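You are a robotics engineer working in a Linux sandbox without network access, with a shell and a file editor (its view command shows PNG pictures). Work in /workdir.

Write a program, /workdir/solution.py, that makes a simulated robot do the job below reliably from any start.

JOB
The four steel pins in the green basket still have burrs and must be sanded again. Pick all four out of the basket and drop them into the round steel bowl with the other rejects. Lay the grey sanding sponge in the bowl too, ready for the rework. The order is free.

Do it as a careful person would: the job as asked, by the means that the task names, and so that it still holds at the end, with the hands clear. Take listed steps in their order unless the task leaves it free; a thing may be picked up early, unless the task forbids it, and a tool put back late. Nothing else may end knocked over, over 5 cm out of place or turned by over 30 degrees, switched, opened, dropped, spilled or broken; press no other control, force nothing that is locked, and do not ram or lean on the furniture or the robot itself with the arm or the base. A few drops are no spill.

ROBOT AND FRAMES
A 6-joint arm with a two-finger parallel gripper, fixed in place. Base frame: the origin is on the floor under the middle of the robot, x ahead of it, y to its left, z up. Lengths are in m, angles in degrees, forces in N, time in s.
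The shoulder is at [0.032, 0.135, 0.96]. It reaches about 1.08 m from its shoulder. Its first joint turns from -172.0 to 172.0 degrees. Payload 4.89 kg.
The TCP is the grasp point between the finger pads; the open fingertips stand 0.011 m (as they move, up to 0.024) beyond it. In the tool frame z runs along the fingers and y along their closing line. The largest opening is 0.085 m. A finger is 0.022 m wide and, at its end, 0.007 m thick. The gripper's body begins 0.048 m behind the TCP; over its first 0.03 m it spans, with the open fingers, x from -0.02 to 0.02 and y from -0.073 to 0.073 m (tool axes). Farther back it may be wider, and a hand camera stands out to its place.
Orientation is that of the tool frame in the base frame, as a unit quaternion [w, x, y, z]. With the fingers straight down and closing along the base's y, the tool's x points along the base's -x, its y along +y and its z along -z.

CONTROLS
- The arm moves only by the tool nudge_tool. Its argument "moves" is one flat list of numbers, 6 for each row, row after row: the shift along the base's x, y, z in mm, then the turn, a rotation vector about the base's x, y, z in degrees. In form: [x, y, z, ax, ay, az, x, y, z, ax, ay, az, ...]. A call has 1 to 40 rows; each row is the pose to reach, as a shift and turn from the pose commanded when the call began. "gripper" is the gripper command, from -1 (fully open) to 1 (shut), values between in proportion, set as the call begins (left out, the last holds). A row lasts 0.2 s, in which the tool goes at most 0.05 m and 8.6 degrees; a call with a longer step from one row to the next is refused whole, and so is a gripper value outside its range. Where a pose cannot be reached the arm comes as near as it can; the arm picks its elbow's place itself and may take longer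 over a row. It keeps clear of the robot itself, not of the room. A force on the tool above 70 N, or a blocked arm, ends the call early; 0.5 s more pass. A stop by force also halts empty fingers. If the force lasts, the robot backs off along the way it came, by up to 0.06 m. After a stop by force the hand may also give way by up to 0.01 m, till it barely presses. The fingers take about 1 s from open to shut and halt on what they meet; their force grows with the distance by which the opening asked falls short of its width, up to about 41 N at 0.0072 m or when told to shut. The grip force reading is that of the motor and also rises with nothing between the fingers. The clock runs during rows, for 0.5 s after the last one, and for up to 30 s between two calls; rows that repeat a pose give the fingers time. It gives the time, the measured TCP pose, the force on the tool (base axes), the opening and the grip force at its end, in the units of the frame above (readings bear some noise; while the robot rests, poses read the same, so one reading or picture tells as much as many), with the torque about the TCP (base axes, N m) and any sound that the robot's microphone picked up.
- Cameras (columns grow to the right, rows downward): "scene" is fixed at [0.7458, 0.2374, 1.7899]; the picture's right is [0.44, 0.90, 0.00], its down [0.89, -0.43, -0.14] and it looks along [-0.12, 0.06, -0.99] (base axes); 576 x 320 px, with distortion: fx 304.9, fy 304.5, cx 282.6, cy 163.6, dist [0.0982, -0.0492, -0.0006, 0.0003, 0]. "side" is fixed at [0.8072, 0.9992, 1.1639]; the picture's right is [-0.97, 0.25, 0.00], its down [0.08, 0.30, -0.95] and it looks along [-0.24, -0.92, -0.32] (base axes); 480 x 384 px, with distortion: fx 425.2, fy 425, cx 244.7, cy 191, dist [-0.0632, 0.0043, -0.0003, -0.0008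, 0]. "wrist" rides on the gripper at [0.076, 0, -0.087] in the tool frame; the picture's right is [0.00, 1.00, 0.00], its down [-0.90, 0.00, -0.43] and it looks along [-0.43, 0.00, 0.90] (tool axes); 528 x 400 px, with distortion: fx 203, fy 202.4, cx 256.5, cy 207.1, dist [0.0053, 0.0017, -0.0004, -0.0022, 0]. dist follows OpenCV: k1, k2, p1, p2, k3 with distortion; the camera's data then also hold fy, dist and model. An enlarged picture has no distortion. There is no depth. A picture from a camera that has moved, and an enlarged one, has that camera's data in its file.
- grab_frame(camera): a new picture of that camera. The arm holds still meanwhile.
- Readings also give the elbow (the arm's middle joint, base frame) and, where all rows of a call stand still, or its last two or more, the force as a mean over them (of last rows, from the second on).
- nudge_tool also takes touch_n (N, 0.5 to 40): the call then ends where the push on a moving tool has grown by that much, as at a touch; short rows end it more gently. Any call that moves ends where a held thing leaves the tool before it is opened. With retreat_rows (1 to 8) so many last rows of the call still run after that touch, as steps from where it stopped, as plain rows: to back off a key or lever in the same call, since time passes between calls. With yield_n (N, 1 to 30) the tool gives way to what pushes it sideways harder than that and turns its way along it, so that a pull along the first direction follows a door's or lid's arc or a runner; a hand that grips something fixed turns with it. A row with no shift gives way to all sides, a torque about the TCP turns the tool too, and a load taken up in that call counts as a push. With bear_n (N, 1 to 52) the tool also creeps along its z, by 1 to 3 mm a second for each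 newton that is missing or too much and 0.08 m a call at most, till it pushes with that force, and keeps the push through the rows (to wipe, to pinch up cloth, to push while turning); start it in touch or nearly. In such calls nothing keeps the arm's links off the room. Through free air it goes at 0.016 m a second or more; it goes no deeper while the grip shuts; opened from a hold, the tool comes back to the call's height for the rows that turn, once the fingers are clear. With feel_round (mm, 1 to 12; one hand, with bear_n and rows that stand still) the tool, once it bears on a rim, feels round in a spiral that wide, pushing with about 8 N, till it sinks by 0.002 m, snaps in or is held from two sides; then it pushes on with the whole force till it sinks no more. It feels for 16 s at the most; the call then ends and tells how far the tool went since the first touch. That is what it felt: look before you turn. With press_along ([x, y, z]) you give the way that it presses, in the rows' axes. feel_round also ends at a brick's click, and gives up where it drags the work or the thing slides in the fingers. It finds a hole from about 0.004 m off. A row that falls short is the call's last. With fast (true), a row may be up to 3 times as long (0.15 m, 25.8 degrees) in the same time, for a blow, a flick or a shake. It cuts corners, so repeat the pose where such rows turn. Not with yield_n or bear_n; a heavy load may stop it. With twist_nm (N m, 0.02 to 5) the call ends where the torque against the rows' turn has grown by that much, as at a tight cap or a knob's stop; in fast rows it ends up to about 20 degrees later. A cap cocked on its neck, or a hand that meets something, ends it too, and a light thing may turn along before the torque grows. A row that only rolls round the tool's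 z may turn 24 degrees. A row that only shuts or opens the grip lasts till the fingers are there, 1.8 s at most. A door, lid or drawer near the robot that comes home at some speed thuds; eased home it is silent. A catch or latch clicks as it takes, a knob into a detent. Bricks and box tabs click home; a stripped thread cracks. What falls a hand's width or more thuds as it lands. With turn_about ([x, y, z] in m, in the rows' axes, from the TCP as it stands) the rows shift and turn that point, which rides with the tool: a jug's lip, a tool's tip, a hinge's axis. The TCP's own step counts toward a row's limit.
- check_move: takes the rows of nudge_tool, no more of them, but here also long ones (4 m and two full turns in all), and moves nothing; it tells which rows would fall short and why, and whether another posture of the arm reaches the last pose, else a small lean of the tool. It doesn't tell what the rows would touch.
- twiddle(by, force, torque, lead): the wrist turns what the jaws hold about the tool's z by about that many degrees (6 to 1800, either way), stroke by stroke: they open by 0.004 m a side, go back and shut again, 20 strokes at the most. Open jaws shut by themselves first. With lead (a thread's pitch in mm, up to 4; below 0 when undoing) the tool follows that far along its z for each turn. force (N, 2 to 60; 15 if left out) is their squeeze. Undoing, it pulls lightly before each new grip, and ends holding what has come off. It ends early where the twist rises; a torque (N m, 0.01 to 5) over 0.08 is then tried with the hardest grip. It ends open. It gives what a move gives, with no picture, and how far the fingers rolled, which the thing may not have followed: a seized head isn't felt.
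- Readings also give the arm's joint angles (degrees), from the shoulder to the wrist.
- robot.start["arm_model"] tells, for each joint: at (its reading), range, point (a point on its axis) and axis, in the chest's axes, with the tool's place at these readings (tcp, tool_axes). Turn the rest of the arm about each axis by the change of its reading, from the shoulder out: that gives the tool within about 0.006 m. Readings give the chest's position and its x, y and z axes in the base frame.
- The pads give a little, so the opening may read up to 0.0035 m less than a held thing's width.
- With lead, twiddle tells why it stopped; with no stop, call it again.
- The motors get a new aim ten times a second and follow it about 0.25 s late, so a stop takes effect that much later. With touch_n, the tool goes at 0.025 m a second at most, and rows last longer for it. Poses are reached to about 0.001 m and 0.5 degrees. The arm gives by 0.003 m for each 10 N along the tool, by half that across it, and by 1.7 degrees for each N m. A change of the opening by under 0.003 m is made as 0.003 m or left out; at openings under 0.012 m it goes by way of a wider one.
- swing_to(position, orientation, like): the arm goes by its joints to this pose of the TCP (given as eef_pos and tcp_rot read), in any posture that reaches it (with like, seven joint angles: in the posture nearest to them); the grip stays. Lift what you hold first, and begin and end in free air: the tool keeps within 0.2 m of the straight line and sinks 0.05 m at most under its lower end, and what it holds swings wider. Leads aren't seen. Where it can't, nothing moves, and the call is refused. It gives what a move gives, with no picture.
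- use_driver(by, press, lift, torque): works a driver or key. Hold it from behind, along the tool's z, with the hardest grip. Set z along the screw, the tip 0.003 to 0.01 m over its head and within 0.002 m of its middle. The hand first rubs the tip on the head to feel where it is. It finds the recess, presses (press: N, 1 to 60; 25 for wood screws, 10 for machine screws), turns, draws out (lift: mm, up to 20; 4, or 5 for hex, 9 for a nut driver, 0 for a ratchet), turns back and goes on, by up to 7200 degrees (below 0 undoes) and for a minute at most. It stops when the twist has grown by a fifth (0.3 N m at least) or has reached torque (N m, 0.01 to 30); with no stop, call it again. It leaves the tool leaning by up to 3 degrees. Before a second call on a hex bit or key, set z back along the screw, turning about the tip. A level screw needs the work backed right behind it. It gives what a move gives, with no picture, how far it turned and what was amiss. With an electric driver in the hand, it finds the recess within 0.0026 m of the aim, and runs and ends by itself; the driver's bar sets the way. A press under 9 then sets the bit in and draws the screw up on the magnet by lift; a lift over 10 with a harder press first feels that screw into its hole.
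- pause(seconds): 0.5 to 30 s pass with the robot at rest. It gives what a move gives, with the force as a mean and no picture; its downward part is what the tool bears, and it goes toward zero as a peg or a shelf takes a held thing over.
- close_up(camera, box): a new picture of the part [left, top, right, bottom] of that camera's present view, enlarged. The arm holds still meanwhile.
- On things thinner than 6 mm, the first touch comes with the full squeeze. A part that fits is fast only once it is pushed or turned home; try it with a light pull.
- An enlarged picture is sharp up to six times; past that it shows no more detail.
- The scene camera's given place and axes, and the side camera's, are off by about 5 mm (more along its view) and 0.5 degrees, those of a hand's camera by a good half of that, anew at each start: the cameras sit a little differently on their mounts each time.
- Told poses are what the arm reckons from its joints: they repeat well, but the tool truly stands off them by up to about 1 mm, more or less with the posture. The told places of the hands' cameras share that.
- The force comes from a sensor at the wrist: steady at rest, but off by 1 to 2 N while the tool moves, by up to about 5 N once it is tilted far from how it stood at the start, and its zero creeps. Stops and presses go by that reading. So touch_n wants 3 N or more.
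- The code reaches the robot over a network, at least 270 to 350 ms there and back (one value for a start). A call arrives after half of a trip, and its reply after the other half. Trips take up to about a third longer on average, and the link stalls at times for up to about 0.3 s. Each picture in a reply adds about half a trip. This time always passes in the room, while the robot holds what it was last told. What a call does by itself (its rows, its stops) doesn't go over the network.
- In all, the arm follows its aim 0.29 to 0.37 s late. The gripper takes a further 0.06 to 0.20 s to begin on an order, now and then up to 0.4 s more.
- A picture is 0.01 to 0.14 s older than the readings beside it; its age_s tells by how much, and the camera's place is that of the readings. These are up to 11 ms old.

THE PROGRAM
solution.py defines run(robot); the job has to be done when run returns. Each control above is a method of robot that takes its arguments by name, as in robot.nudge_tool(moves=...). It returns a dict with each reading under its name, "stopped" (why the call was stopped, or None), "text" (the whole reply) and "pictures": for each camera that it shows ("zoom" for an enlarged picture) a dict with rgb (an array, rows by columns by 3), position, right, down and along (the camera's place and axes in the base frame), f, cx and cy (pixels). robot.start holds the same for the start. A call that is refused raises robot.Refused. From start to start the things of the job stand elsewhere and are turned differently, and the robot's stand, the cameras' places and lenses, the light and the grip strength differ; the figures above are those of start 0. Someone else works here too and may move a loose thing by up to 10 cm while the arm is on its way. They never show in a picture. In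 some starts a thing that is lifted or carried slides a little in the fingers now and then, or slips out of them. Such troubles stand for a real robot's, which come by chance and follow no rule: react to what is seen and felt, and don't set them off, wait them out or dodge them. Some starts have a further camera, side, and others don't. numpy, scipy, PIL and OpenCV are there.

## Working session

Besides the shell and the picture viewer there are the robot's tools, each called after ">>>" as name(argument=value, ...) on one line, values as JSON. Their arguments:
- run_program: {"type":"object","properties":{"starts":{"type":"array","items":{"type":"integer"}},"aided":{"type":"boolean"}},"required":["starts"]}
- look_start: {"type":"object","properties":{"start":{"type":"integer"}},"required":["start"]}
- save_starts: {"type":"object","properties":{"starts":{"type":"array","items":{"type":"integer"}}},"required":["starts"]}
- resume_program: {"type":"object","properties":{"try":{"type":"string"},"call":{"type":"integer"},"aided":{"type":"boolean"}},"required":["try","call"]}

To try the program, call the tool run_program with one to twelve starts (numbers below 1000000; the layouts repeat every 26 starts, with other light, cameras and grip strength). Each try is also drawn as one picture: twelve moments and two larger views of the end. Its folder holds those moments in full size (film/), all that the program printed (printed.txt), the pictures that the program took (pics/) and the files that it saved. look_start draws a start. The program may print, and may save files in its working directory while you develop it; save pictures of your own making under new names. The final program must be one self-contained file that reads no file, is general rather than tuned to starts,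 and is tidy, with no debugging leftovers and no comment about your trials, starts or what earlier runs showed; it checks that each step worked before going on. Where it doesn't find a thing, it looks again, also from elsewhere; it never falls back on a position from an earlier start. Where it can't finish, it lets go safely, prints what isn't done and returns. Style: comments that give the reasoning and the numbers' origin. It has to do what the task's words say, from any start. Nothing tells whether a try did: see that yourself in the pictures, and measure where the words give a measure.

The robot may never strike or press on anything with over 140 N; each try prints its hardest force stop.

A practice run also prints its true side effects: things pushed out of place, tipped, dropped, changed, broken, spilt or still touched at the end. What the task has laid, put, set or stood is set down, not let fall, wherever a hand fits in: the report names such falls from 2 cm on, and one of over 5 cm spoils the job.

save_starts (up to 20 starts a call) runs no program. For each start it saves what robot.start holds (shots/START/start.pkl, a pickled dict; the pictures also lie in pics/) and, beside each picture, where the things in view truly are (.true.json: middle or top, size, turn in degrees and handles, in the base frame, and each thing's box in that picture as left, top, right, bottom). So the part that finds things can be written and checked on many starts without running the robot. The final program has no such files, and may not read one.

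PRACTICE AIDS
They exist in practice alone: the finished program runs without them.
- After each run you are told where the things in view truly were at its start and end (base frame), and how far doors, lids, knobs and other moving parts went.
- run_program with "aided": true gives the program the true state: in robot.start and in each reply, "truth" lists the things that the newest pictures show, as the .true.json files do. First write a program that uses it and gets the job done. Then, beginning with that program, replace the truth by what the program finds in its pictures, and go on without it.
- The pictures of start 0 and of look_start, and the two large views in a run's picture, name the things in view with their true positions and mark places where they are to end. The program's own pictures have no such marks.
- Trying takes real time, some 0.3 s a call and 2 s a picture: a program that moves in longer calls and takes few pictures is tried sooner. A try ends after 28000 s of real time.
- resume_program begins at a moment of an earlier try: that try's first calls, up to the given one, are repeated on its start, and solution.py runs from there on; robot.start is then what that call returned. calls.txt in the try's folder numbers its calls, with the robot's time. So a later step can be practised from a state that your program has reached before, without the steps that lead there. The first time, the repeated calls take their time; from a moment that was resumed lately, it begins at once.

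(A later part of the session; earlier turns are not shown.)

```bash
cd /workdir && cat dev/build.sh && wc -l dev/parts/*.py && cat dev/parts/a_view.py
```

```text
#!/bin/bash
cd /workdir; cat dev/parts/a_view.py dev/parts/b_job.py > dev/sol.py; cp dev/sol.py solution.py
for f in "$@"; do cat dev/parts/$f.py >> solution.py; done; python3 -m py_compile solution.py; rm -rf __pycache__
  425 dev/parts/a_view.py
  740 dev/parts/b_job.py
   51 dev/parts/z_log.py
   80 dev/parts/zz_inj.py
 1296 total
"""Move the four pins from the green basket, and then the sanding sponge, into the steel bowl.

The scene camera gives rough places and the hand's camera exact ones. Every thing is looked
at again just before the hand goes down to it, as someone may have moved it. The pins go
first, so that the sponge lies on them and covers none that would have to be checked.
Lengths are in m, angles in degrees, forces in N, all in the base frame unless noted.
"""
import contextlib
import itertools
from collections import namedtuple

import cv2
import numpy as np
from scipy import ndimage
from scipy.spatial.transform import Rotation

# --------------------------------------------------------------------------------------
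# The things' own measures
# --------------------------------------------------------------------------------------
# Seen from above, each is a rectangle with round corners: half length, half width, corner
# radius, and the height of that outline over the thing's foot.
Shape = namedtuple("Shape", "name half_length half_width corner height")
BASKET = Shape("basket", 0.176, 0.114, 0.055, 0.070)
BOWL = Shape("bowl", 0.078, 0.078, 0.078, 0.055)
SPONGE = Shape("sponge", 0.049, 0.034, 0.002, 0.025)
# Sections through their walls: (distance inside the outline, height over the foot).
WALLS = {BASKET: [(0, 0.066), (0.004, 0.073), (0.011, 0.073), (0.015, 0.066), (0.033, 0.010),
                  (0.040, 0.004)],
         BOWL: [(0, 0.055), (0.008, 0.058), (0.011, 0.040), (0.018, 0.022), (0.030, 0.008),
                (0.042, 0.002)]}
FLOOR = 0.003               # thickness of the basket's floor, and of the bowl's
RAIL_HEIGHT = 0.034         # the red rails on the bench
PIN_COUNT = 4
PIN_LENGTH = 0.032
PIN_SHANK = 0.0065          # diameter
PIN_AXIS = 0.0045           # height of a lying pin's middle; its 11 mm head props it up
USUAL_BENCH = 0.78          # a workbench's height; only scales the first search

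UPRIGHT = (0.0, 0.0)        # a lean is a level rotation vector, applied after the yaw

# A thing as found: xy and z of its outline's middle, yaw of its long side, the share of the
# outline that the picture bears out, and its lean.
Thing = namedtuple("Thing", "shape xy yaw z support lean", defaults=(0.0, UPRIGHT))
# A lying pin: its middle, its direction, the z of what it lies on, and how clearly it shows.
Pin = namedtuple("Pin", "xy yaw floor score")


# --------------------------------------------------------------------------------------
# Geometry
# --------------------------------------------------------------------------------------
def heading(yaw):
    return np.array([np.cos(np.radians(yaw)), np.sin(np.radians(yaw))])


def bearing(vector):
    return np.degrees(np.arctan2(vector[1], vector[0]))


def level_frame(yaw):
    """Rows: the level direction `yaw` and the one to its left."""
    return np.array([heading(yaw), heading(yaw + 90)])


def nearest_turn(yaw, to, period=180):
    """The angle nearest `to` that differs from `yaw` by whole periods."""
    return to + (yaw - to + period / 2) % period - period / 2


def apart(a, b):
    return float(np.linalg.norm(np.asarray(a)[:2] - np.asarray(b)[:2]))


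def at_height(xy, z):
    xy = np.asarray(xy, float)
    return np.concatenate([xy, np.broadcast_to(z, xy.shape[:-1])[..., None]], -1)


def ramp(value, zero, one):
    return np.clip((value - zero) / (one - zero), 0, 1)


def lean_toward(yaw, angle):
    """The lean that swings straight down by `angle` toward `yaw`."""
    return tuple(angle * heading(yaw - 90))


def turned(yaw, lean):
    return Rotation.from_rotvec([*lean, 0], degrees=True) * Rotation.from_euler("z", yaw, degrees=True)


def yaw_and_lean(turn):
    down = turn.apply([0, 0, -1])
    lean = lean_toward(bearing(down), np.degrees(np.arccos(np.clip(-down[2], -1, 1))))
    return bearing((turned(0, lean).inv() * turn).apply([1, 0, 0])), lean


def on_top(thing, local):
    """Base frame points from points along and across a thing, in the plane of its outline."""
    return at_height(thing.xy, thing.z) + local @ turned(thing.yaw, thing.lean).as_matrix().T[:2]


def outside_by(thing, xy):
    """Signed distance of points from a level thing's outline, below 0 inside."""
    s = thing.shape
    q = np.abs((xy - thing.xy) @ level_frame(thing.yaw).T)
    q = q - [s.half_length - s.corner, s.half_width - s.corner]
    return np.linalg.norm(np.maximum(q, 0), axis=-1) + np.minimum(q.max(-1), 0) - s.corner


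def outline(s, count=120):
    """Points on a shape's outline and the outward normals there, along and across it."""
    half = np.array([s.half_length, s.half_width])
    corners = half * [(1, 1), (-1, 1), (-1, -1), (1, -1), (1, 1)]
    run_up = np.cumsum([0, half[0], half[1], half[0], half[1]])
    along = (np.arange(count) + 0.5) / count * run_up[-1]
    box = np.stack([np.interp(along, run_up, corners[:, k]) for k in (0, 1)], -1)
    core = np.clip(box, s.corner - half, half - s.corner)
    normals = (box - core) / np.linalg.norm(box - core, axis=1, keepdims=True)
    return core + s.corner * normals, normals


# --------------------------------------------------------------------------------------
# Pictures
# --------------------------------------------------------------------------------------
def colour_ratio(rgb):
    """(G - R) / (G + R); the 10 keeps the grain of dark parts from counting as colour."""
    return (rgb[..., 1] - rgb[..., 0]) / (rgb[..., 1] + rgb[..., 0] + 10)


def colour_cast(pic):
    """What the colour ratio reads on grey, of which a whole picture holds plenty."""
    rgb = cv2.GaussianBlur(np.asarray(pic["rgb"], np.float32), (0, 0), 1.5)
    ratio = colour_ratio(rgb)[(rgb[..., 1] > 50) & (rgb[..., 1] < 240)]
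    cast = -0.02
    for window in (0.08, 0.05, 0.05):
        grey = ratio[np.abs(ratio - cast) < window]
        cast = float(np.median(grey)) if grey.size else cast
    return cast


RED = -0.12     # colour ratio under which a pixel belongs to a rail


class View:
    """A picture with its camera. `blind` marks the pixels that the hand hides."""

    def __init__(self, pic, cast, shift=(0, 0, 0)):
        self.pic, self.cast = pic, cast
        self.pos = np.array(pic["position"], float) + shift
        self.axes = np.array([pic["right"], pic["down"], pic["along"]], float)
        self.rgb = cv2.GaussianBlur(np.asarray(pic["rgb"], np.float32), (0, 0), 0.7)
        self.blind = np.zeros(self.rgb.shape[:2], np.uint8)
        # About 0 on steel and sponge, over 0.1 on bench and basket.
        self.green = colour_ratio(self.rgb) - cast
        self.green[self.rgb[..., 2] > 1.1 * self.rgb[..., 1] + 10] = 0     # blue isn't green
        self.light = np.log(self.rgb.mean(-1) + 10)

    def project(self, points):
        p = self.pic
        q = (np.asarray(points, float) - self.pos) @ self.axes.T
        depth = np.maximum(q[..., 2], 1e-3)
        x, y = q[..., 0] / depth, q[..., 1] / depth
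        if p.get("dist") is not None:
            k1, k2, p1, p2, k3 = p["dist"]
            rr = np.minimum(x * x + y * y, 2.0)     # farther out the polynomial folds back
            k = 1 + rr * (k1 + rr * (k2 + rr * k3))
            x, y = (x * k + 2 * p1 * x * y + p2 * (rr + 2 * x * x),
                    y * k + 2 * p2 * x * y + p1 * (rr + 2 * y * y))
        return np.stack([p["cx"] + p["f"] * x, p["cy"] + p.get("fy", p["f"]) * y], -1)

    def pixel_size(self, point):
        return max((np.asarray(point) - self.pos) @ self.axes[2], 0.05) / self.pic["f"]

    def sample(self, image, points):
        """An image's values at a 2-D array of points, and which of them are in sight."""
        uv = np.clip(self.project(points), -1e4, 1e4).astype(np.float32)
        seen = cv2.remap(255 - self.blind, uv, None, cv2.INTER_LINEAR) > 250
        return cv2.remap(np.asarray(image, np.float32), uv, None, cv2.INTER_LINEAR), seen

    def along_ray(self, xy, z, to_z):
        """Where something that shows at xy, taken to be at height z, is if it is at `to_z`."""
        return self.pos[:2] + (xy - self.pos[:2]) * (self.pos[2] - to_z) / (self.pos[2] - z)

    def hide(self, corners):
        hull = cv2.convexHull(np.clip(self.project(corners), -2e4, 2e4).astype(np.int32))
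        cv2.fillConvexPoly(self.blind, hull, 255)


def grid(centre, half, cell):
    """Level points round `centre`: x grows with the column, y with the row."""
    steps = np.arange(-round(half / cell), round(half / cell) + 1) * cell
    return np.dstack(np.meshgrid(steps, steps)) + np.asarray(centre)[:2]


def mean_under(kernel, image, seen, least=0.5):
    """The mean of the seen cells under a kernel; NaN where under `least` of it is seen."""
    kernel = (kernel / kernel.sum()).astype(np.float32)
    weight, total = (cv2.filter2D(layer.astype(np.float32), -1, kernel,
                                  borderType=cv2.BORDER_CONSTANT)
                     for layer in (seen, image * seen))
    return np.where(weight >= least, total / np.maximum(weight, 1e-6), np.nan)


# --------------------------------------------------------------------------------------
# Finding basket, bowl and sponge
# --------------------------------------------------------------------------------------
# Part of the bowl's rim may show against the grey floor and so have no clear edge. That floor
# is as plain as the sponge, and a corner of it between bench and bowl has up to three edges.
LEAST_SUPPORT = {BASKET: 0.5, BOWL: 0.5, SPONGE: 0.8}


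def likeness(view, shape):
    """An image from 0 to about 1: how much each pixel looks like a part of that thing."""
    grey = ramp(np.abs(view.green), 0.10, 0.04)
    if shape is BOWL:
        return grey
    if shape is BASKET:
        # The bench is green too, but has a third of the pale basket's red.
        return ramp(view.green, 0.04, 0.10) * view.rgb[..., 0] / 150
    # The sponge is plain mid grey, unlike heaps of pins, white slips and black phones.
    rough = cv2.morphologyEx(view.light, cv2.MORPH_GRADIENT, np.ones((3, 3)))
    level = view.rgb.mean(-1)
    return grey * ramp(rough, 0.16, 0.06) * ramp(level, 40, 60) * ramp(level, 215, 185)


def contrast(thing, xy, mean):
    """How much more a thing's inside looks like it than a band round it does. `mean` averages
    the likeness under a mask over the points xy. The blurred outline itself is left out."""
    d = outside_by(thing, xy) / thing.shape.half_width
    margin = 0.2 if thing.shape is SPONGE else 0.03
    inside = (d < -margin) * (0.3 + (d > -0.2 - margin))
    return mean(inside) - mean((d > 0.03) & (d < 0.2 + margin))


def rough_places(view, shape, centre, half, z, count=5):
    """The few places within `half` of `centre` where the thing's contrast is highest."""
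    cell = shape.half_width / 12
    xy = grid(centre, half + shape.half_length, cell)
    like, seen = view.sample(likeness(view, shape), at_height(xy, z))
    near = grid((0, 0), np.hypot(shape.half_length, shape.half_width) + 5 * cell, cell)
    yaws = [0] if shape is BOWL else np.arange(0, 180, 7.5)
    scores = np.nan_to_num([contrast(Thing(shape, np.zeros(2), yaw, z), near,
                                     lambda mask: mean_under(mask, like, seen, 0.35))
                            for yaw in yaws], nan=-1)
    best = np.where(np.linalg.norm(xy - centre, axis=-1) <= half, scores.max(0), -1)
    places = []
    while len(places) < count and best.max() > 0.15:
        row, col = np.unravel_index(best.argmax(), best.shape)
        yaw = yaws[scores[:, row, col].argmax()]
        places.append((best[row, col], Thing(shape, xy[row, col], yaw, z)))
        best[np.linalg.norm(xy - xy[row, col], axis=-1) < shape.half_width / 2] = -1
    return places


def edge_offsets(view, thing, reach, pixel):
    """For each outline point: how far out the picture's edge lies, whether there is a clear
    edge, and whether the point is in sight."""
    points, normals = outline(thing.shape)
    out = np.arange(-reach - 2 * pixel, reach + 2.1 * pixel, pixel / 2)
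    rgb, seen = view.sample(view.rgb, on_top(thing, points[:, None] + out[:, None] * normals[:, None]))
    seen = seen.all(1)
    level = rgb.mean(-1)

    def rise(values):
        # Relative to the brightness there, and about the height of a step a few pixels wide.
        slope = ndimage.gaussian_filter1d(values, 2, axis=1, order=1)
        return 7 * slope / (level.mean(1, keepdims=True) + 10)

    # Differences, unlike ratios, put a blurred edge where it is.
    colour = np.abs(rgb[..., 1] - rgb[..., 0] - view.cast * (rgb[..., 1] + rgb[..., 0]))
    if thing.shape is BASKET:
        step = rise(-rgb[..., 1])
    elif thing.shape is BOWL:
        # Brightness has edges all over the shiny rim; only its outer one turns green.
        step = rise(colour)
    else:
        # In the bowl the sponge differs from its ground by brightness alone.
        step = np.maximum(rise(colour), 0) + np.abs(rise(level)) / 2
    step, out = step[:, 3:-3], out[3:-3]
    peak = step.argmax(1)
    weights = np.maximum(step - 0.7 * step.max(1, keepdims=True), 0)
    weights *= np.abs(np.arange(len(out)) - peak[:, None]) <= 3
    offsets = weights @ out / np.maximum(weights.sum(1), 1e-9)
    if thing.shape is not BASKET:
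        offsets -= pixel / 2        # pale things bleed about that far into the dark bench
    return offsets, seen & (step.max(1) > 0.07), seen


def fit_outline(view, thing, free_height=True, free_lean=False):
    """Draw a roughly placed outline onto the picture's edges. As its true size is known, the
    size at which it shows gives its height, and its perspective gives its lean."""
    pixel = view.pixel_size(at_height(thing.xy, thing.z))
    close = max(0.001, 0.8 * pixel, thing.shape.half_width / 60)
    local, normals = outline(thing.shape)
    free = np.array([True, True, free_height, free_lean, free_lean, True])
    for reach in np.maximum(thing.shape.half_width * np.array([0.2, 0.12, 0.06, 0.04]), 2 * close):
        offsets, clear, seen = edge_offsets(view, thing, reach, pixel)
        turn, middle = turned(thing.yaw, thing.lean), at_height(thing.xy, thing.z)
        points, out, up = on_top(thing, local), turn.apply(at_height(normals, 0)), turn.apply([0, 0, 1])
        # A point that rises seems to move along its ray. From that follows how far each shift
        # and turn (radians) of the thing seems to move each point outward.
        rays = points - view.pos
        seems = out - np.outer((rays * out).sum(1) / (rays @ up), up)
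        moves = np.hstack([seems, np.cross(points - middle, seems)]) * free
        change = np.zeros(6)
        for spread in np.geomspace(reach, close / 2, 8):
            weights = clear / (1 + ((offsets - moves @ change) / spread) ** 2) ** 2
            normal = moves.T * weights @ moves + np.diag([1e-3] * 3 + [1e-4] * 3)
            change = np.linalg.solve(normal, moves.T * weights @ offsets)
        on_outline = clear & (np.abs(offsets - moves @ change) < close)
        yaw, lean = yaw_and_lean(Rotation.from_rotvec(change[3:]) * turn)
        thing = Thing(thing.shape, thing.xy + change[:2], yaw, thing.z + change[2],
                      on_outline.sum() / max(seen.sum(), len(seen) / 2), lean)
    return thing


def plain_share(view, thing):
    """The share of a thing's inside that looks as it should."""
    local = outline(thing.shape)[0] * np.sqrt(np.linspace(0, 0.7, 20))[:, None, None]
    like, seen = view.sample(likeness(view, thing.shape), on_top(thing, local))
    return float((like[seen] > 0.3).mean()) if seen.any() else 0.0


def find(view, shape, centre, half, z):
    """The thing of that shape within `half` of `centre`, its outline about at height z; or None."""
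    found = []
    for score, place in rough_places(view, shape, np.asarray(centre), half, z):
        thing = fit_outline(view, place)
        if (thing.support > LEAST_SUPPORT[shape] and plain_share(view, thing) > 0.75
                and abs(thing.z - z) < 0.12 * (view.pos[2] - z)):
            found.append((score * thing.support, thing))
    return max(found, key=lambda f: f[0])[1] if found else None


def find_fallen_sponge(view, centre, half, z):
    """The sponge at any lean, as it may lie after a fall onto the bowl's rim or a heap; or None.
    The fit only draws in from about 20 degrees off, so it is begun from several leans."""
    leans = [UPRIGHT] + [lean_toward(yaw, 30) for yaw in range(0, 360, 60)]
    fits = []
    for (_, place), turn, lean in itertools.product(
            rough_places(view, SPONGE, centre, half, z + 0.03, 8), (0, 90), leans):
        thing = place._replace(yaw=place.yaw + turn, lean=lean)
        for _ in range(3):
            thing = fit_outline(view, thing, free_lean=True)
            if thing.support < 0.3 or not -0.015 < thing.z - z < 0.08:
                break
        else:
            fits.append((thing.support * plain_share(view, thing), thing))
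    score, thing = max(fits, key=lambda f: f[0], default=(0, None))
    return thing if score > 0.72 else None      # a side that shows blurs one of the four edges


# --------------------------------------------------------------------------------------
# Finding pins
# --------------------------------------------------------------------------------------
PIN_CELL = 0.0006


def steel_map(view, xy, z):
    """How far each cell's colour has gone from its green ground (0) to steel (1)."""
    points = at_height(xy, z)
    green, seen = view.sample(view.green, points)
    green = cv2.GaussianBlur(green, (0, 0), 0.0005 / PIN_CELL)
    # A median over 35 mm passes over pins and follows the lamps' glare.
    coded = np.where(seen, ramp(green, -0.1, 0.7) * 255, 128).astype(np.uint8)
    ground = cv2.medianBlur(coded, int(0.035 / PIN_CELL) | 1) / 255 * 0.8 - 0.1
    ground = np.clip(ground, 0.08, 0.25)
    # Glare that nears the camera's limit of 255 has no colour either; a pin's is too thin for that.
    glare = cv2.GaussianBlur(view.sample(view.rgb[..., 1], points)[0], (0, 0), 0.0015 / PIN_CELL)
    return ramp(green / ground, 0.85, 0.35) * ramp(green, -0.14, -0.07) * ramp(glare, 243, 225), seen


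def pin_coordinates(xy, centre, yaw):
    return np.moveaxis(np.abs((xy - centre) @ level_frame(yaw).T), -1, 0)


def find_pins(view, centre, half, floor, allowed=None):
    """Pins lying on a floor of that height near `centre`. `allowed` maps points to a mask."""
    xy = grid(centre, half + PIN_LENGTH, PIN_CELL)
    steel, seen = steel_map(view, xy, floor + PIN_AXIS)
    if allowed is not None:
        seen &= allowed(xy)
    # The search runs on every second cell, the fine fit on all.
    coarse, coarse_seen, coarse_xy = steel[::2, ::2], seen[::2, ::2], xy[::2, ::2]
    near = grid((0, 0), 0.024, 2 * PIN_CELL)
    yaws = np.arange(0, 180, 7.5)
    scores = []
    for yaw in yaws:
        along, across = pin_coordinates(near, 0, yaw)
        # A pin's sides mirror the green, so only a 4 mm core shows as steel.
        core = (along < 0.0145) & (across < 0.002)
        around = (along < 0.022) & (across < 0.009) & ((along > 0.018) | (across > 0.005))
        scores.append(mean_under(core, coarse, coarse_seen, 0.8)
                      - mean_under(around, coarse, coarse_seen, 0.4))
    scores = np.nan_to_num(np.array(scores), nan=-1)
    best = scores.max(0)
    pins = []
    free = np.ones(steel.shape, bool)
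    while best.max() > 0.3 and len(pins) < 200:
        row, col = np.unravel_index(best.argmax(), best.shape)
        score, best[row, col] = best[row, col], -1
        window = np.s_[max(2 * row - 50, 0):2 * row + 51, max(2 * col - 50, 0):2 * col + 51]
        pin = Pin(coarse_xy[row, col], yaws[scores[:, row, col].argmax()], floor, float(score))
        pin, own = centre_pin(pin, xy[window], steel[window] * seen[window])
        along, across = pin_coordinates(xy[window], pin.xy, pin.yaw)
        body = (along < 0.017) & (across < 0.004)
        # A bar that runs mostly over pins already found is a ghost of those.
        if free[window][own].mean() > 0.7 and apart(pin.xy, centre) < half:
            pins.append(pin)
            free[window][body] = False
        best[row, col] = -1
        best[window[0].start // 2:row + 26, window[1].start // 2:col + 26][body[::2, ::2]] = -1
    return pins


def centre_pin(pin, xy, steel):
    """Refine a pin by the moments of the steel along it; also returns the cells used."""
    for _ in range(4):
        along, across = pin_coordinates(xy, pin.xy, pin.yaw)
        own = (along < 0.0175) & (across < 0.0035)
        weights = steel[own] + 1e-6
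        spread = np.cov(xy[own].T, aweights=weights)
        pin = pin._replace(xy=np.average(xy[own], 0, weights),
                           yaw=bearing(np.linalg.eigh(spread)[1][:, 1]))
    return pin, own
```

```bash
cd /workdir && sed -n 1,420p dev/parts/b_job.py
```

```text
# --------------------------------------------------------------------------------------
# The hand and how it may take hold
# --------------------------------------------------------------------------------------
WIDEST = 0.085
CAMERA = np.array([0.076, 0.0, -0.087])     # in the tool frame
FINGERS_DOWN = Rotation.from_quat([0, 1, 0, 0])
AMPLE = 0.003               # a gap that covers the errors of sight and of the arm

# The TCP's place; the yaw toward which the hand's camera looks (the fingers close across
# it); and the hand's lean.
Pose = namedtuple("Pose", "xyz yaw lean")
# `cost` is how much gap we would give up to avoid that grasp; `width` is the span gripped.
Grasp = namedtuple("Grasp", "cost pose opening width")


def attitude(pose):
    return turned(pose.yaw, pose.lean) * FINGERS_DOWN


def advanced(pose, by):
    """The pose that far on along the fingers."""
    return pose._replace(xyz=pose.xyz + attitude(pose).apply([0, 0, by]))


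def backed_to(pose, z):
    """The pose on the fingers' line that has the TCP at height z."""
    return advanced(pose, (z - pose.xyz[2]) / attitude(pose).apply([0, 0, 1])[2])


def between(a, b, share):
    return Pose(*(np.add(p, share * np.subtract(q, p)) for p, q in zip(a, b)))


def tip_reach(opening):
    """The fingertips swing out from 0.011 beyond the TCP when open to 0.024 when shut."""
    return 0.024 - 0.013 * (opening / WIDEST) ** 2


def hand_profile(opening):
    """Rows: distance back from the fingertips, half size along the tool's x and along its y.
    In order: pads, their holders, knuckles, links, and the body with its camera."""
    half = opening / 2
    links = max(0.067, half + 0.032)
    return np.array([(0, 0.011, half + 0.007), (0.005, 0.011, half + 0.007),
                     (0.007, 0.011, half + 0.0135), (0.038, 0.012, half + 0.0135),
                     (0.047, 0.015, half + 0.031), (0.094, 0.020, links), (0.100, 0.100, links)])


def gap(grasp, obstacles):
    """About the least distance from the open hand to the points; below 0 if they collide.
    The hand only widens toward the wrist, so this also holds on its way in."""
    q = attitude(grasp.pose).inv().apply(obstacles - grasp.pose.xyz)
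    back = tip_reach(grasp.opening) - q[:, 2]
    at, x, y = hand_profile(grasp.opening).T
    return np.max([np.abs(q[:, 0]) - np.interp(back, at, x),
                   np.abs(q[:, 1]) - np.interp(back, at, y), -back], axis=0).min(initial=1.0)


def hand_yaws(yaw, place):
    """(cost, yaw) for the two ways round. The wrist's range is centred on the line from the
    robot to the place, and ends 175 degrees off it."""
    middle = bearing(place)
    near = nearest_turn(yaw, middle)
    far = nearest_turn(near + 180, middle, 360)
    return [(0.0, near)] + [(0.0005, far)] * int(abs(far - middle) < 150)


def pads_on_floor(yaw, lean, opening, height):
    """The TCP's offset from a spot on the floor when the open fingers' lowest corner is on the
    floor and the part of the pads at that height over it is centred on the spot."""
    turn = attitude(Pose(None, yaw, lean))
    tip, outer = tip_reach(opening), opening / 2 + 0.007
    lowest = turn.apply(list(itertools.product((-0.011, 0.011), (-outer, outer), [tip])))[:, 2].min()
    pad = turn.apply(list(itertools.product(np.linspace(-0.011, 0.011, 23), [0],
                                            tip - np.linspace(0, 0.012, 13))))
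    at_pin = np.abs(pad[:, 2] - lowest - height) <= 0.002
    return -np.append(pad[at_pin, :2].mean(0), lowest)


def pin_grasps(pin):
    """Ways to take a pin. Across the shank with the hand upright is surest. Beside a wall the
    hand must lean away, or take the pin by its ends, whose round tip easily escapes. It leans
    about the closing line, which keeps both fingertips on the floor; the small outward lean
    just adds reach."""
    ways = ((0.0, 0, PIN_SHANK, (0.019, 0.014), PIN_AXIS, (0, 15, -15, 30, -30, 45, -45)),
            (0.004, 90, PIN_LENGTH, (0.044, 0.039), 0.001, (0, 15, -15)))
    slides = (0, 0.002, -0.002, 0.004, -0.004, 0.008, -0.008)
    for way_cost, turn, width, openings, height, angles in ways:
        for (yaw_cost, yaw), opening in itertools.product(hand_yaws(pin.yaw + turn, pin.xy), openings):
            leans = [(abs(angle) * 7e-5, lean_toward(yaw, angle)) for angle in angles]
            play = (opening - width) / 2 - 0.003
            for lean_cost, lean in leans + [(0.003, lean_toward(bearing(pin.xy), 7))]:
                xyz = at_height(pin.xy, pin.floor) + pads_on_floor(yaw, lean, opening, height)
                # Leaning pads meet the pin with a corner only, which must not miss its ends.
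                for shift in itertools.product((0,) if turn and any(lean) else slides, (0, play, -play)):
                    cost = (way_cost + yaw_cost + lean_cost + 0.15 * (openings[0] - opening)
                            + 0.25 * np.abs(shift).sum())
                    pose = Pose(xyz + at_height(shift @ level_frame(yaw), 0), yaw, lean)
                    yield Grasp(cost, pose, opening, width)


def sponge_grasps(sponge):
    """Ways to take the sponge. Only its width fits the hand. With the TCP 2 mm over its top the
    pads end 8 mm over its underside, clear of whatever it will be laid on. The hand leans with
    a leaning sponge, but by 30 degrees at most, so that the wrist stays over the clutter."""
    own_lean = np.array(sponge.lean) * 30 / max(np.hypot(*sponge.lean), 30)
    for (yaw_cost, yaw), share, outward, opening, along, across, up in itertools.product(
            hand_yaws(sponge.yaw, sponge.xy), (1, 0.5), (0, 6, 12), (WIDEST, 0.078),
            (0, 0.01, -0.01, 0.02, -0.02), (0, 0.003, -0.003), (0, 0.005)):
        cost = (yaw_cost + 0.005 * (1 - share) + 2e-4 * outward
                + 0.1 * (WIDEST - opening + abs(along)) + 0.3 * (abs(across) + up))
        lean = tuple(share * own_lean + lean_toward(bearing(sponge.xy), outward))
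        pose = advanced(Pose(on_top(sponge, np.array([along, across])), yaw, lean), -0.002 - up)
        yield Grasp(cost, pose, opening, 2 * SPONGE.half_width)


def best_grasp(grasps, obstacles, in_reach=lambda pose: True):
    """(merit, grasp) with the best balance of gap and cost; grasp is None if none is in reach."""
    merit, best, reach = -np.inf, None, {}
    for grasp in sorted(grasps, key=lambda g: g.cost):
        if AMPLE - grasp.cost <= merit:
            break
        value = min(gap(grasp, obstacles), AMPLE) - grasp.cost
        if value > merit:
            key = grasp.pose.yaw, grasp.pose.lean
            if key not in reach:
                reach[key] = in_reach(grasp.pose)
            if reach[key]:
                merit, best = value, grasp
    return merit, best


def wall_points(thing):
    """Points about 3 mm apart on the wall of the basket or the bowl."""
    points, normals = outline(thing.shape, 360)
    corners = np.array(WALLS[thing.shape])
    section = np.concatenate([np.linspace(a, b, int(apart(a, b) / 0.003) + 2)
                              for a, b in itertools.pairwise(corners)])
    return np.concatenate([on_top(thing, points - inset * normals) + (0, 0, height - thing.shape.height)
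                           for inset, height in section])


def rail_points(view, centre, bench):
    """Points on top of the red rails. Only right over a rail do both the place of its top and
    that of its foot show red."""
    xy = grid(centre, 0.12, 0.003)
    red = [view.sample(view.green, at_height(xy, bench + up))[0] < RED for up in (0.005, RAIL_HEIGHT)]
    return at_height(xy[ndimage.binary_opening(red[0] & red[1], np.ones((3, 3)))], bench + RAIL_HEIGHT)


def pin_points(pins):
    """Points on the backs of lying pins; which end has the head isn't known."""
    shank = itertools.product(np.linspace(-0.016, 0.016, 9), (-0.003, 0.003))
    heads = itertools.product((-0.015, 0.015), (-0.005, 0.005))
    local = np.array([*shank, *heads])
    return np.concatenate([np.zeros((0, 3))] + [
        at_height(pin.xy + local @ level_frame(pin.yaw), pin.floor + 0.008) for pin in pins])


# --------------------------------------------------------------------------------------
# The arm and its cameras
# --------------------------------------------------------------------------------------
class Setback(Exception):
    """A step didn't work; its text says how."""


class Slip(Setback):
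    """What was held has left the fingers."""


class Arm:
    def __init__(self, robot):
        self.robot = robot
        self.reading = robot.start
        self.casts = {name: colour_cast(pic) for name, pic in robot.start["pictures"].items()}
        self.camera_shift = np.zeros(3)     # true less told place of the hand's camera, tool frame
        self.load = []                      # corners of a bulky thing that is held, tool frame

    @property
    def pose(self):
        xyz = np.array(self.reading["eef_pos"], float)
        turn = Rotation.from_quat(np.roll(self.reading["tcp_rot"], -1))
        yaw, lean = yaw_and_lean(turn * FINGERS_DOWN.inv())
        return Pose(xyz, nearest_turn(yaw, bearing(xyz), 360), lean)

    @property
    def opening(self):
        return self.reading["opening"]

    def rows_to(self, goal, step):
        """Rows along the straight way, at most `step` and 8 degrees long, that start and end
        gently. The last is repeated, so the arm is at rest for a picture."""
        here = self.pose
        turn = abs(goal.yaw - here.yaw) + apart(goal.lean, here.lean)
        full = max(np.linalg.norm(goal.xyz - here.xyz) / step, turn / 8)
        count = int(np.ceil(full)) + 2
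        pace = np.minimum(np.minimum(np.arange(count) + 1, count - np.arange(count)), 3)
        rows, last = [], np.zeros(3)
        for share in np.cumsum(pace) / pace.sum():
            pose = between(here, goal, share)
            vector = (attitude(pose) * attitude(here).inv()).as_rotvec(degrees=True)
            if np.linalg.norm(vector - last) > 180:     # past half a turn: keep the sense
                vector *= 1 - 360 / np.linalg.norm(vector)
            last = vector
            rows.append([*(1000 * (pose.xyz - here.xyz)), *vector])
        return np.array(rows + rows[-1:])

    def in_reach(self, *goals):
        for goal in goals:
            rows = self.rows_to(goal, 0.05)[::-4][::-1]
            if "fall short" in self.robot.check_move(moves=rows.ravel().tolist())["text"]:
                return False
        return True

    def move(self, goal, step=0.04, **options):
        """Go straight to a pose. Returns whether something stopped the arm on the way."""
        rows = self.rows_to(goal, step)
        if len(rows) > 40:
            return (self.move(between(self.pose, goal, 0.5), step, **options)
                    or self.move(goal, step, **options))
        self.reading = self.robot.nudge_tool(moves=rows.ravel().tolist(), **options)
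        if "left the tool" in (self.reading["stopped"] or ""):
            raise Slip("it slipped out of the fingers")
        return bool(self.reading["stopped"])

    def go(self, goal, step=0.04, within=0.004):
        """A move through free air, checked to have arrived."""
        for _ in range(2):
            if self.move(goal, step):
                raise Setback("the arm was stopped on its way")
            if np.linalg.norm(self.pose.xyz - goal.xyz) < within:
                return
        raise Setback("the arm fell short of its goal")

    def feel(self, goal, slow=0.02):
        """Go to a pose, stopping at a touch; returns whether there was one. The last stretch is
        made at 10 mm/s with the least force that the sensor's noise allows."""
        distance = np.linalg.norm(goal.xyz - self.pose.xyz)
        if distance > slow and self.move(between(goal, self.pose, slow / distance), 0.005, touch_n=5):
            return True
        return slow > 0 and self.move(goal, 0.002, touch_n=3)

    def grip(self, opening):
        command = float(np.clip(1 - 2 * opening / WIDEST, -1, 1))
        self.reading = self.robot.nudge_tool(moves=[0.0] * 6, gripper=command)
        self.load = []

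    def pause(self, seconds):
        self.reading = self.robot.pause(seconds=seconds)

    def hand_view(self, pic):
        """A picture of the hand's camera, its mount corrected, hand and load blanked out."""
        pose = self.pose
        turn = attitude(pose)
        view = View(pic, self.casts["wrist"], turn.apply(self.camera_shift))
        margin = 0.003 if self.camera_shift.any() else 0.008
        rings = [[(i * (x + margin), j * (y + margin), tip_reach(self.opening) + 0.002 - back)
                  for i in (-1, 1) for j in (-1, 1)] for back, x, y in hand_profile(self.opening)[:-1]]
        for corners in [a + b for a, b in itertools.pairwise(rings)] + [self.load]:
            if len(corners):
                view.hide(pose.xyz + turn.apply(corners))
        return view

    def picture(self, camera="wrist"):
        pic = self.robot.grab_frame(camera=camera)["pictures"][camera]
        return self.hand_view(pic) if camera == "wrist" else View(pic, self.casts[camera])

    def close_up(self, whole, points):
        """The part of the hand's present picture `whole` that holds the points, enlarged."""
        uv = whole.project(points)
        size = np.array(whole.rgb.shape[1::-1])
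        low = np.clip(uv.min(0), 0, size - 40)
        box = np.round([*low, *np.clip(uv.max(0), low + 40, size)]).astype(int)
        return self.hand_view(self.robot.close_up(camera="wrist", box=box.tolist())["pictures"]["zoom"])


# --------------------------------------------------------------------------------------
# The job
# --------------------------------------------------------------------------------------
TRAVEL = 0.118      # TCP over the bench: fingertips and pin pass 2 cm over the basket's rim
NEAR = 0.205        # camera over the thing for a close look: the TCP is then at travel height
FAR = 0.36          # the same for an overview; the fingertips stay over the 0.22 m tall bags
STRAY = 0.16        # search radius round a thing's last place: 0.1 for being moved, and a margin
SLIM = 0.019        # opening at which the fingers hide least and are ready for a pin
SQUEEZE = 0.052     # opening for the 68 mm sponge: about 5 N, from which it springs back


def circle(centre, radius, z):
    return at_height(centre + radius * heading(np.arange(0, 360, 30)).T, z)


class Job:
    def __init__(self, robot):
        self.arm = Arm(robot)
        self.bench = USUAL_BENCH
        self.bench_felt = False
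        self.things = {}            # the latest sight of each shape
        self.taken_at = None        # the grasp by which something is held
        self.watch = []             # the bench as it was before any pin was lifted
        self.bowl_before = None     # the bowl's inside before the pin now on its way
        self.pins_in = 0
        self.pins_fell_in = 0
        self.sponge_in = False

    # ---- moving ----

    def rise(self):
        """Back out along the fingers, up to travel height."""
        here = self.arm.pose
        if here.xyz[2] < self.bench + TRAVEL - 0.008:
            self.arm.go(backed_to(here, self.bench + TRAVEL), 0.025, within=0.02)

    def travel(self, goal):
        self.rise()
        self.arm.go(goal, 0.03 if self.taken_at else 0.045)

    def can_grasp_at(self, pose):
        """Whether the arm has length to spare for a grasp: at full stretch it only creeps."""
        return self.arm.in_reach(pose, backed_to(pose, self.bench + TRAVEL + 0.03))

    def hover(self, target, height, yaw=None):
        """Bring the camera `height` over a point. It sees from 20 degrees behind the vertical
        to the fingertips, 30 ahead, so the point is put 5 degrees ahead. Where the arm is too
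        short for that, hand and camera swing about the point toward the robot."""
        outward = bearing(target)
        yaw = outward if yaw is None else nearest_turn(yaw, outward)
        offset = at_height((CAMERA[0] - height * np.tan(np.radians(5))) * heading(yaw),
                           height + CAMERA[2])
        for angle in range(0, 41, 8):
            lean = lean_toward(outward, angle)
            xyz = target + turned(0, lean).apply(offset)
            xyz[2] = max(xyz[2], self.bench + TRAVEL)
            if self.arm.in_reach(Pose(xyz, yaw, lean)):
                return self.travel(Pose(xyz, yaw, lean))
        raise Setback("a place is out of the arm's reach")

    # ---- finding ----

    def standing(self, shape, xy):
        return at_height(xy, self.bench + shape.height)

    def sight(self, shape, xy, yaw=None):
        """Look from straight above at a thing thought to be near xy, following it if it is
        elsewhere. Returns the enlarged view, or None if it isn't there."""
        height = 0.29 if shape is BASKET else NEAR      # so the basket's 0.23 m width fits in
        target = self.standing(shape, xy)
        for _ in range(3):
            self.hover(target, height, yaw)
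            whole = self.arm.picture()
            thing = find(whole, shape, target[:2], STRAY, target[2])
            if thing is None and shape is SPONGE:
                thing = find_fallen_sponge(whole, target[:2], STRAY, self.bench + shape.height)
            if thing is None:
                return None
            target, off = at_height(thing.xy, thing.z), apart(thing.xy, target)
            if shape is BASKET:
                # The picture is wide, not deep, so the basket should lie across it.
                askew = abs(nearest_turn(thing.yaw + 90 - self.arm.pose.yaw, 0))
                yaw, off = thing.yaw + 90, off + 0.002 * askew
            if off < 0.03:
                break
        points, normals = outline(shape)
        view = self.arm.close_up(whole, on_top(thing, points + 0.012 * normals))
        finer = fit_outline(view, thing)
        self.things[shape] = finer if finer.support > 0.5 else thing
        return view

    def still_there(self, shape, within):
        """Whether what the hand's camera now sees of a thing's outline is in its last place."""
        last = self.things[shape]
        seen = fit_outline(self.arm.picture(), last, free_height=False)
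        return seen.support > 0.4 and apart(seen.xy, last.xy) < within

    def leads(self, shape):
        """Rough sightings to follow up: from above the last place, in the fixed cameras with the
        arm drawn back, and then from above places all over the reach."""
        z = self.bench + shape.height
        if shape in self.things:
            yield self.things[shape]
            self.hover(self.standing(shape, self.things[shape].xy), FAR)
            yield find(self.arm.picture(), shape, self.things[shape].xy, 0.35, z)
        for side in (40, -10):
            self.travel(Pose(at_height(0.42 * heading(side), self.bench + FAR), side, UPRIGHT))
            for camera in sorted(set(self.arm.casts) - {"wrist"}):
                yield find(self.arm.picture(camera), shape, *WORKSPACE, z)
        for radius, side in [(0.65, -20), (0.65, 25), (0.65, 70), (0.9, 50), (0.9, 20), (0.9, -10)]:
            self.hover(self.standing(shape, radius * heading(side)), FAR)
            yield find(self.arm.picture(), shape, radius * heading(side), 0.35, z)

    def locate(self, shape):
        """Find a thing exactly; returns the enlarged view of it."""
        for lead in self.leads(shape):
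            view = lead and self.sight(shape, lead.xy, lead.yaw + 90 if shape is BASKET else None)
            if view:
                return view
        raise Setback(f"the {shape.name} wasn't found")

    def first_look(self):
        pic = self.arm.robot.start["pictures"]["scene"]
        view = View(pic, self.arm.casts["scene"])
        for shape in (BASKET, BOWL, SPONGE):
            thing = find(view, shape, *WORKSPACE, self.bench + shape.height)
            if thing:
                self.things[shape] = thing
        if BASKET in self.things:       # the largest outline tells its distance best
            self.bench = self.things[BASKET].z - BASKET.height

    def calibrate(self):
        """The hand's camera sits some mm off its told place, as much as a pin is wide. That
        error turns with the hand and the bowl doesn't, so three looks at the bowl give it."""
        for _ in range(3):
            self.locate(BOWL)
            self.bench = self.things[BOWL].z - BOWL.height
            terms, seen = [], []
            for turn in (0, -75, 75):
                bowl = self.things[BOWL]
                if self.sight(BOWL, bowl.xy, bearing(bowl.xy) + turn):
                    terms.append(np.hstack([np.eye(2), -attitude(self.arm.pose).as_matrix()[:2, :2]]))
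```

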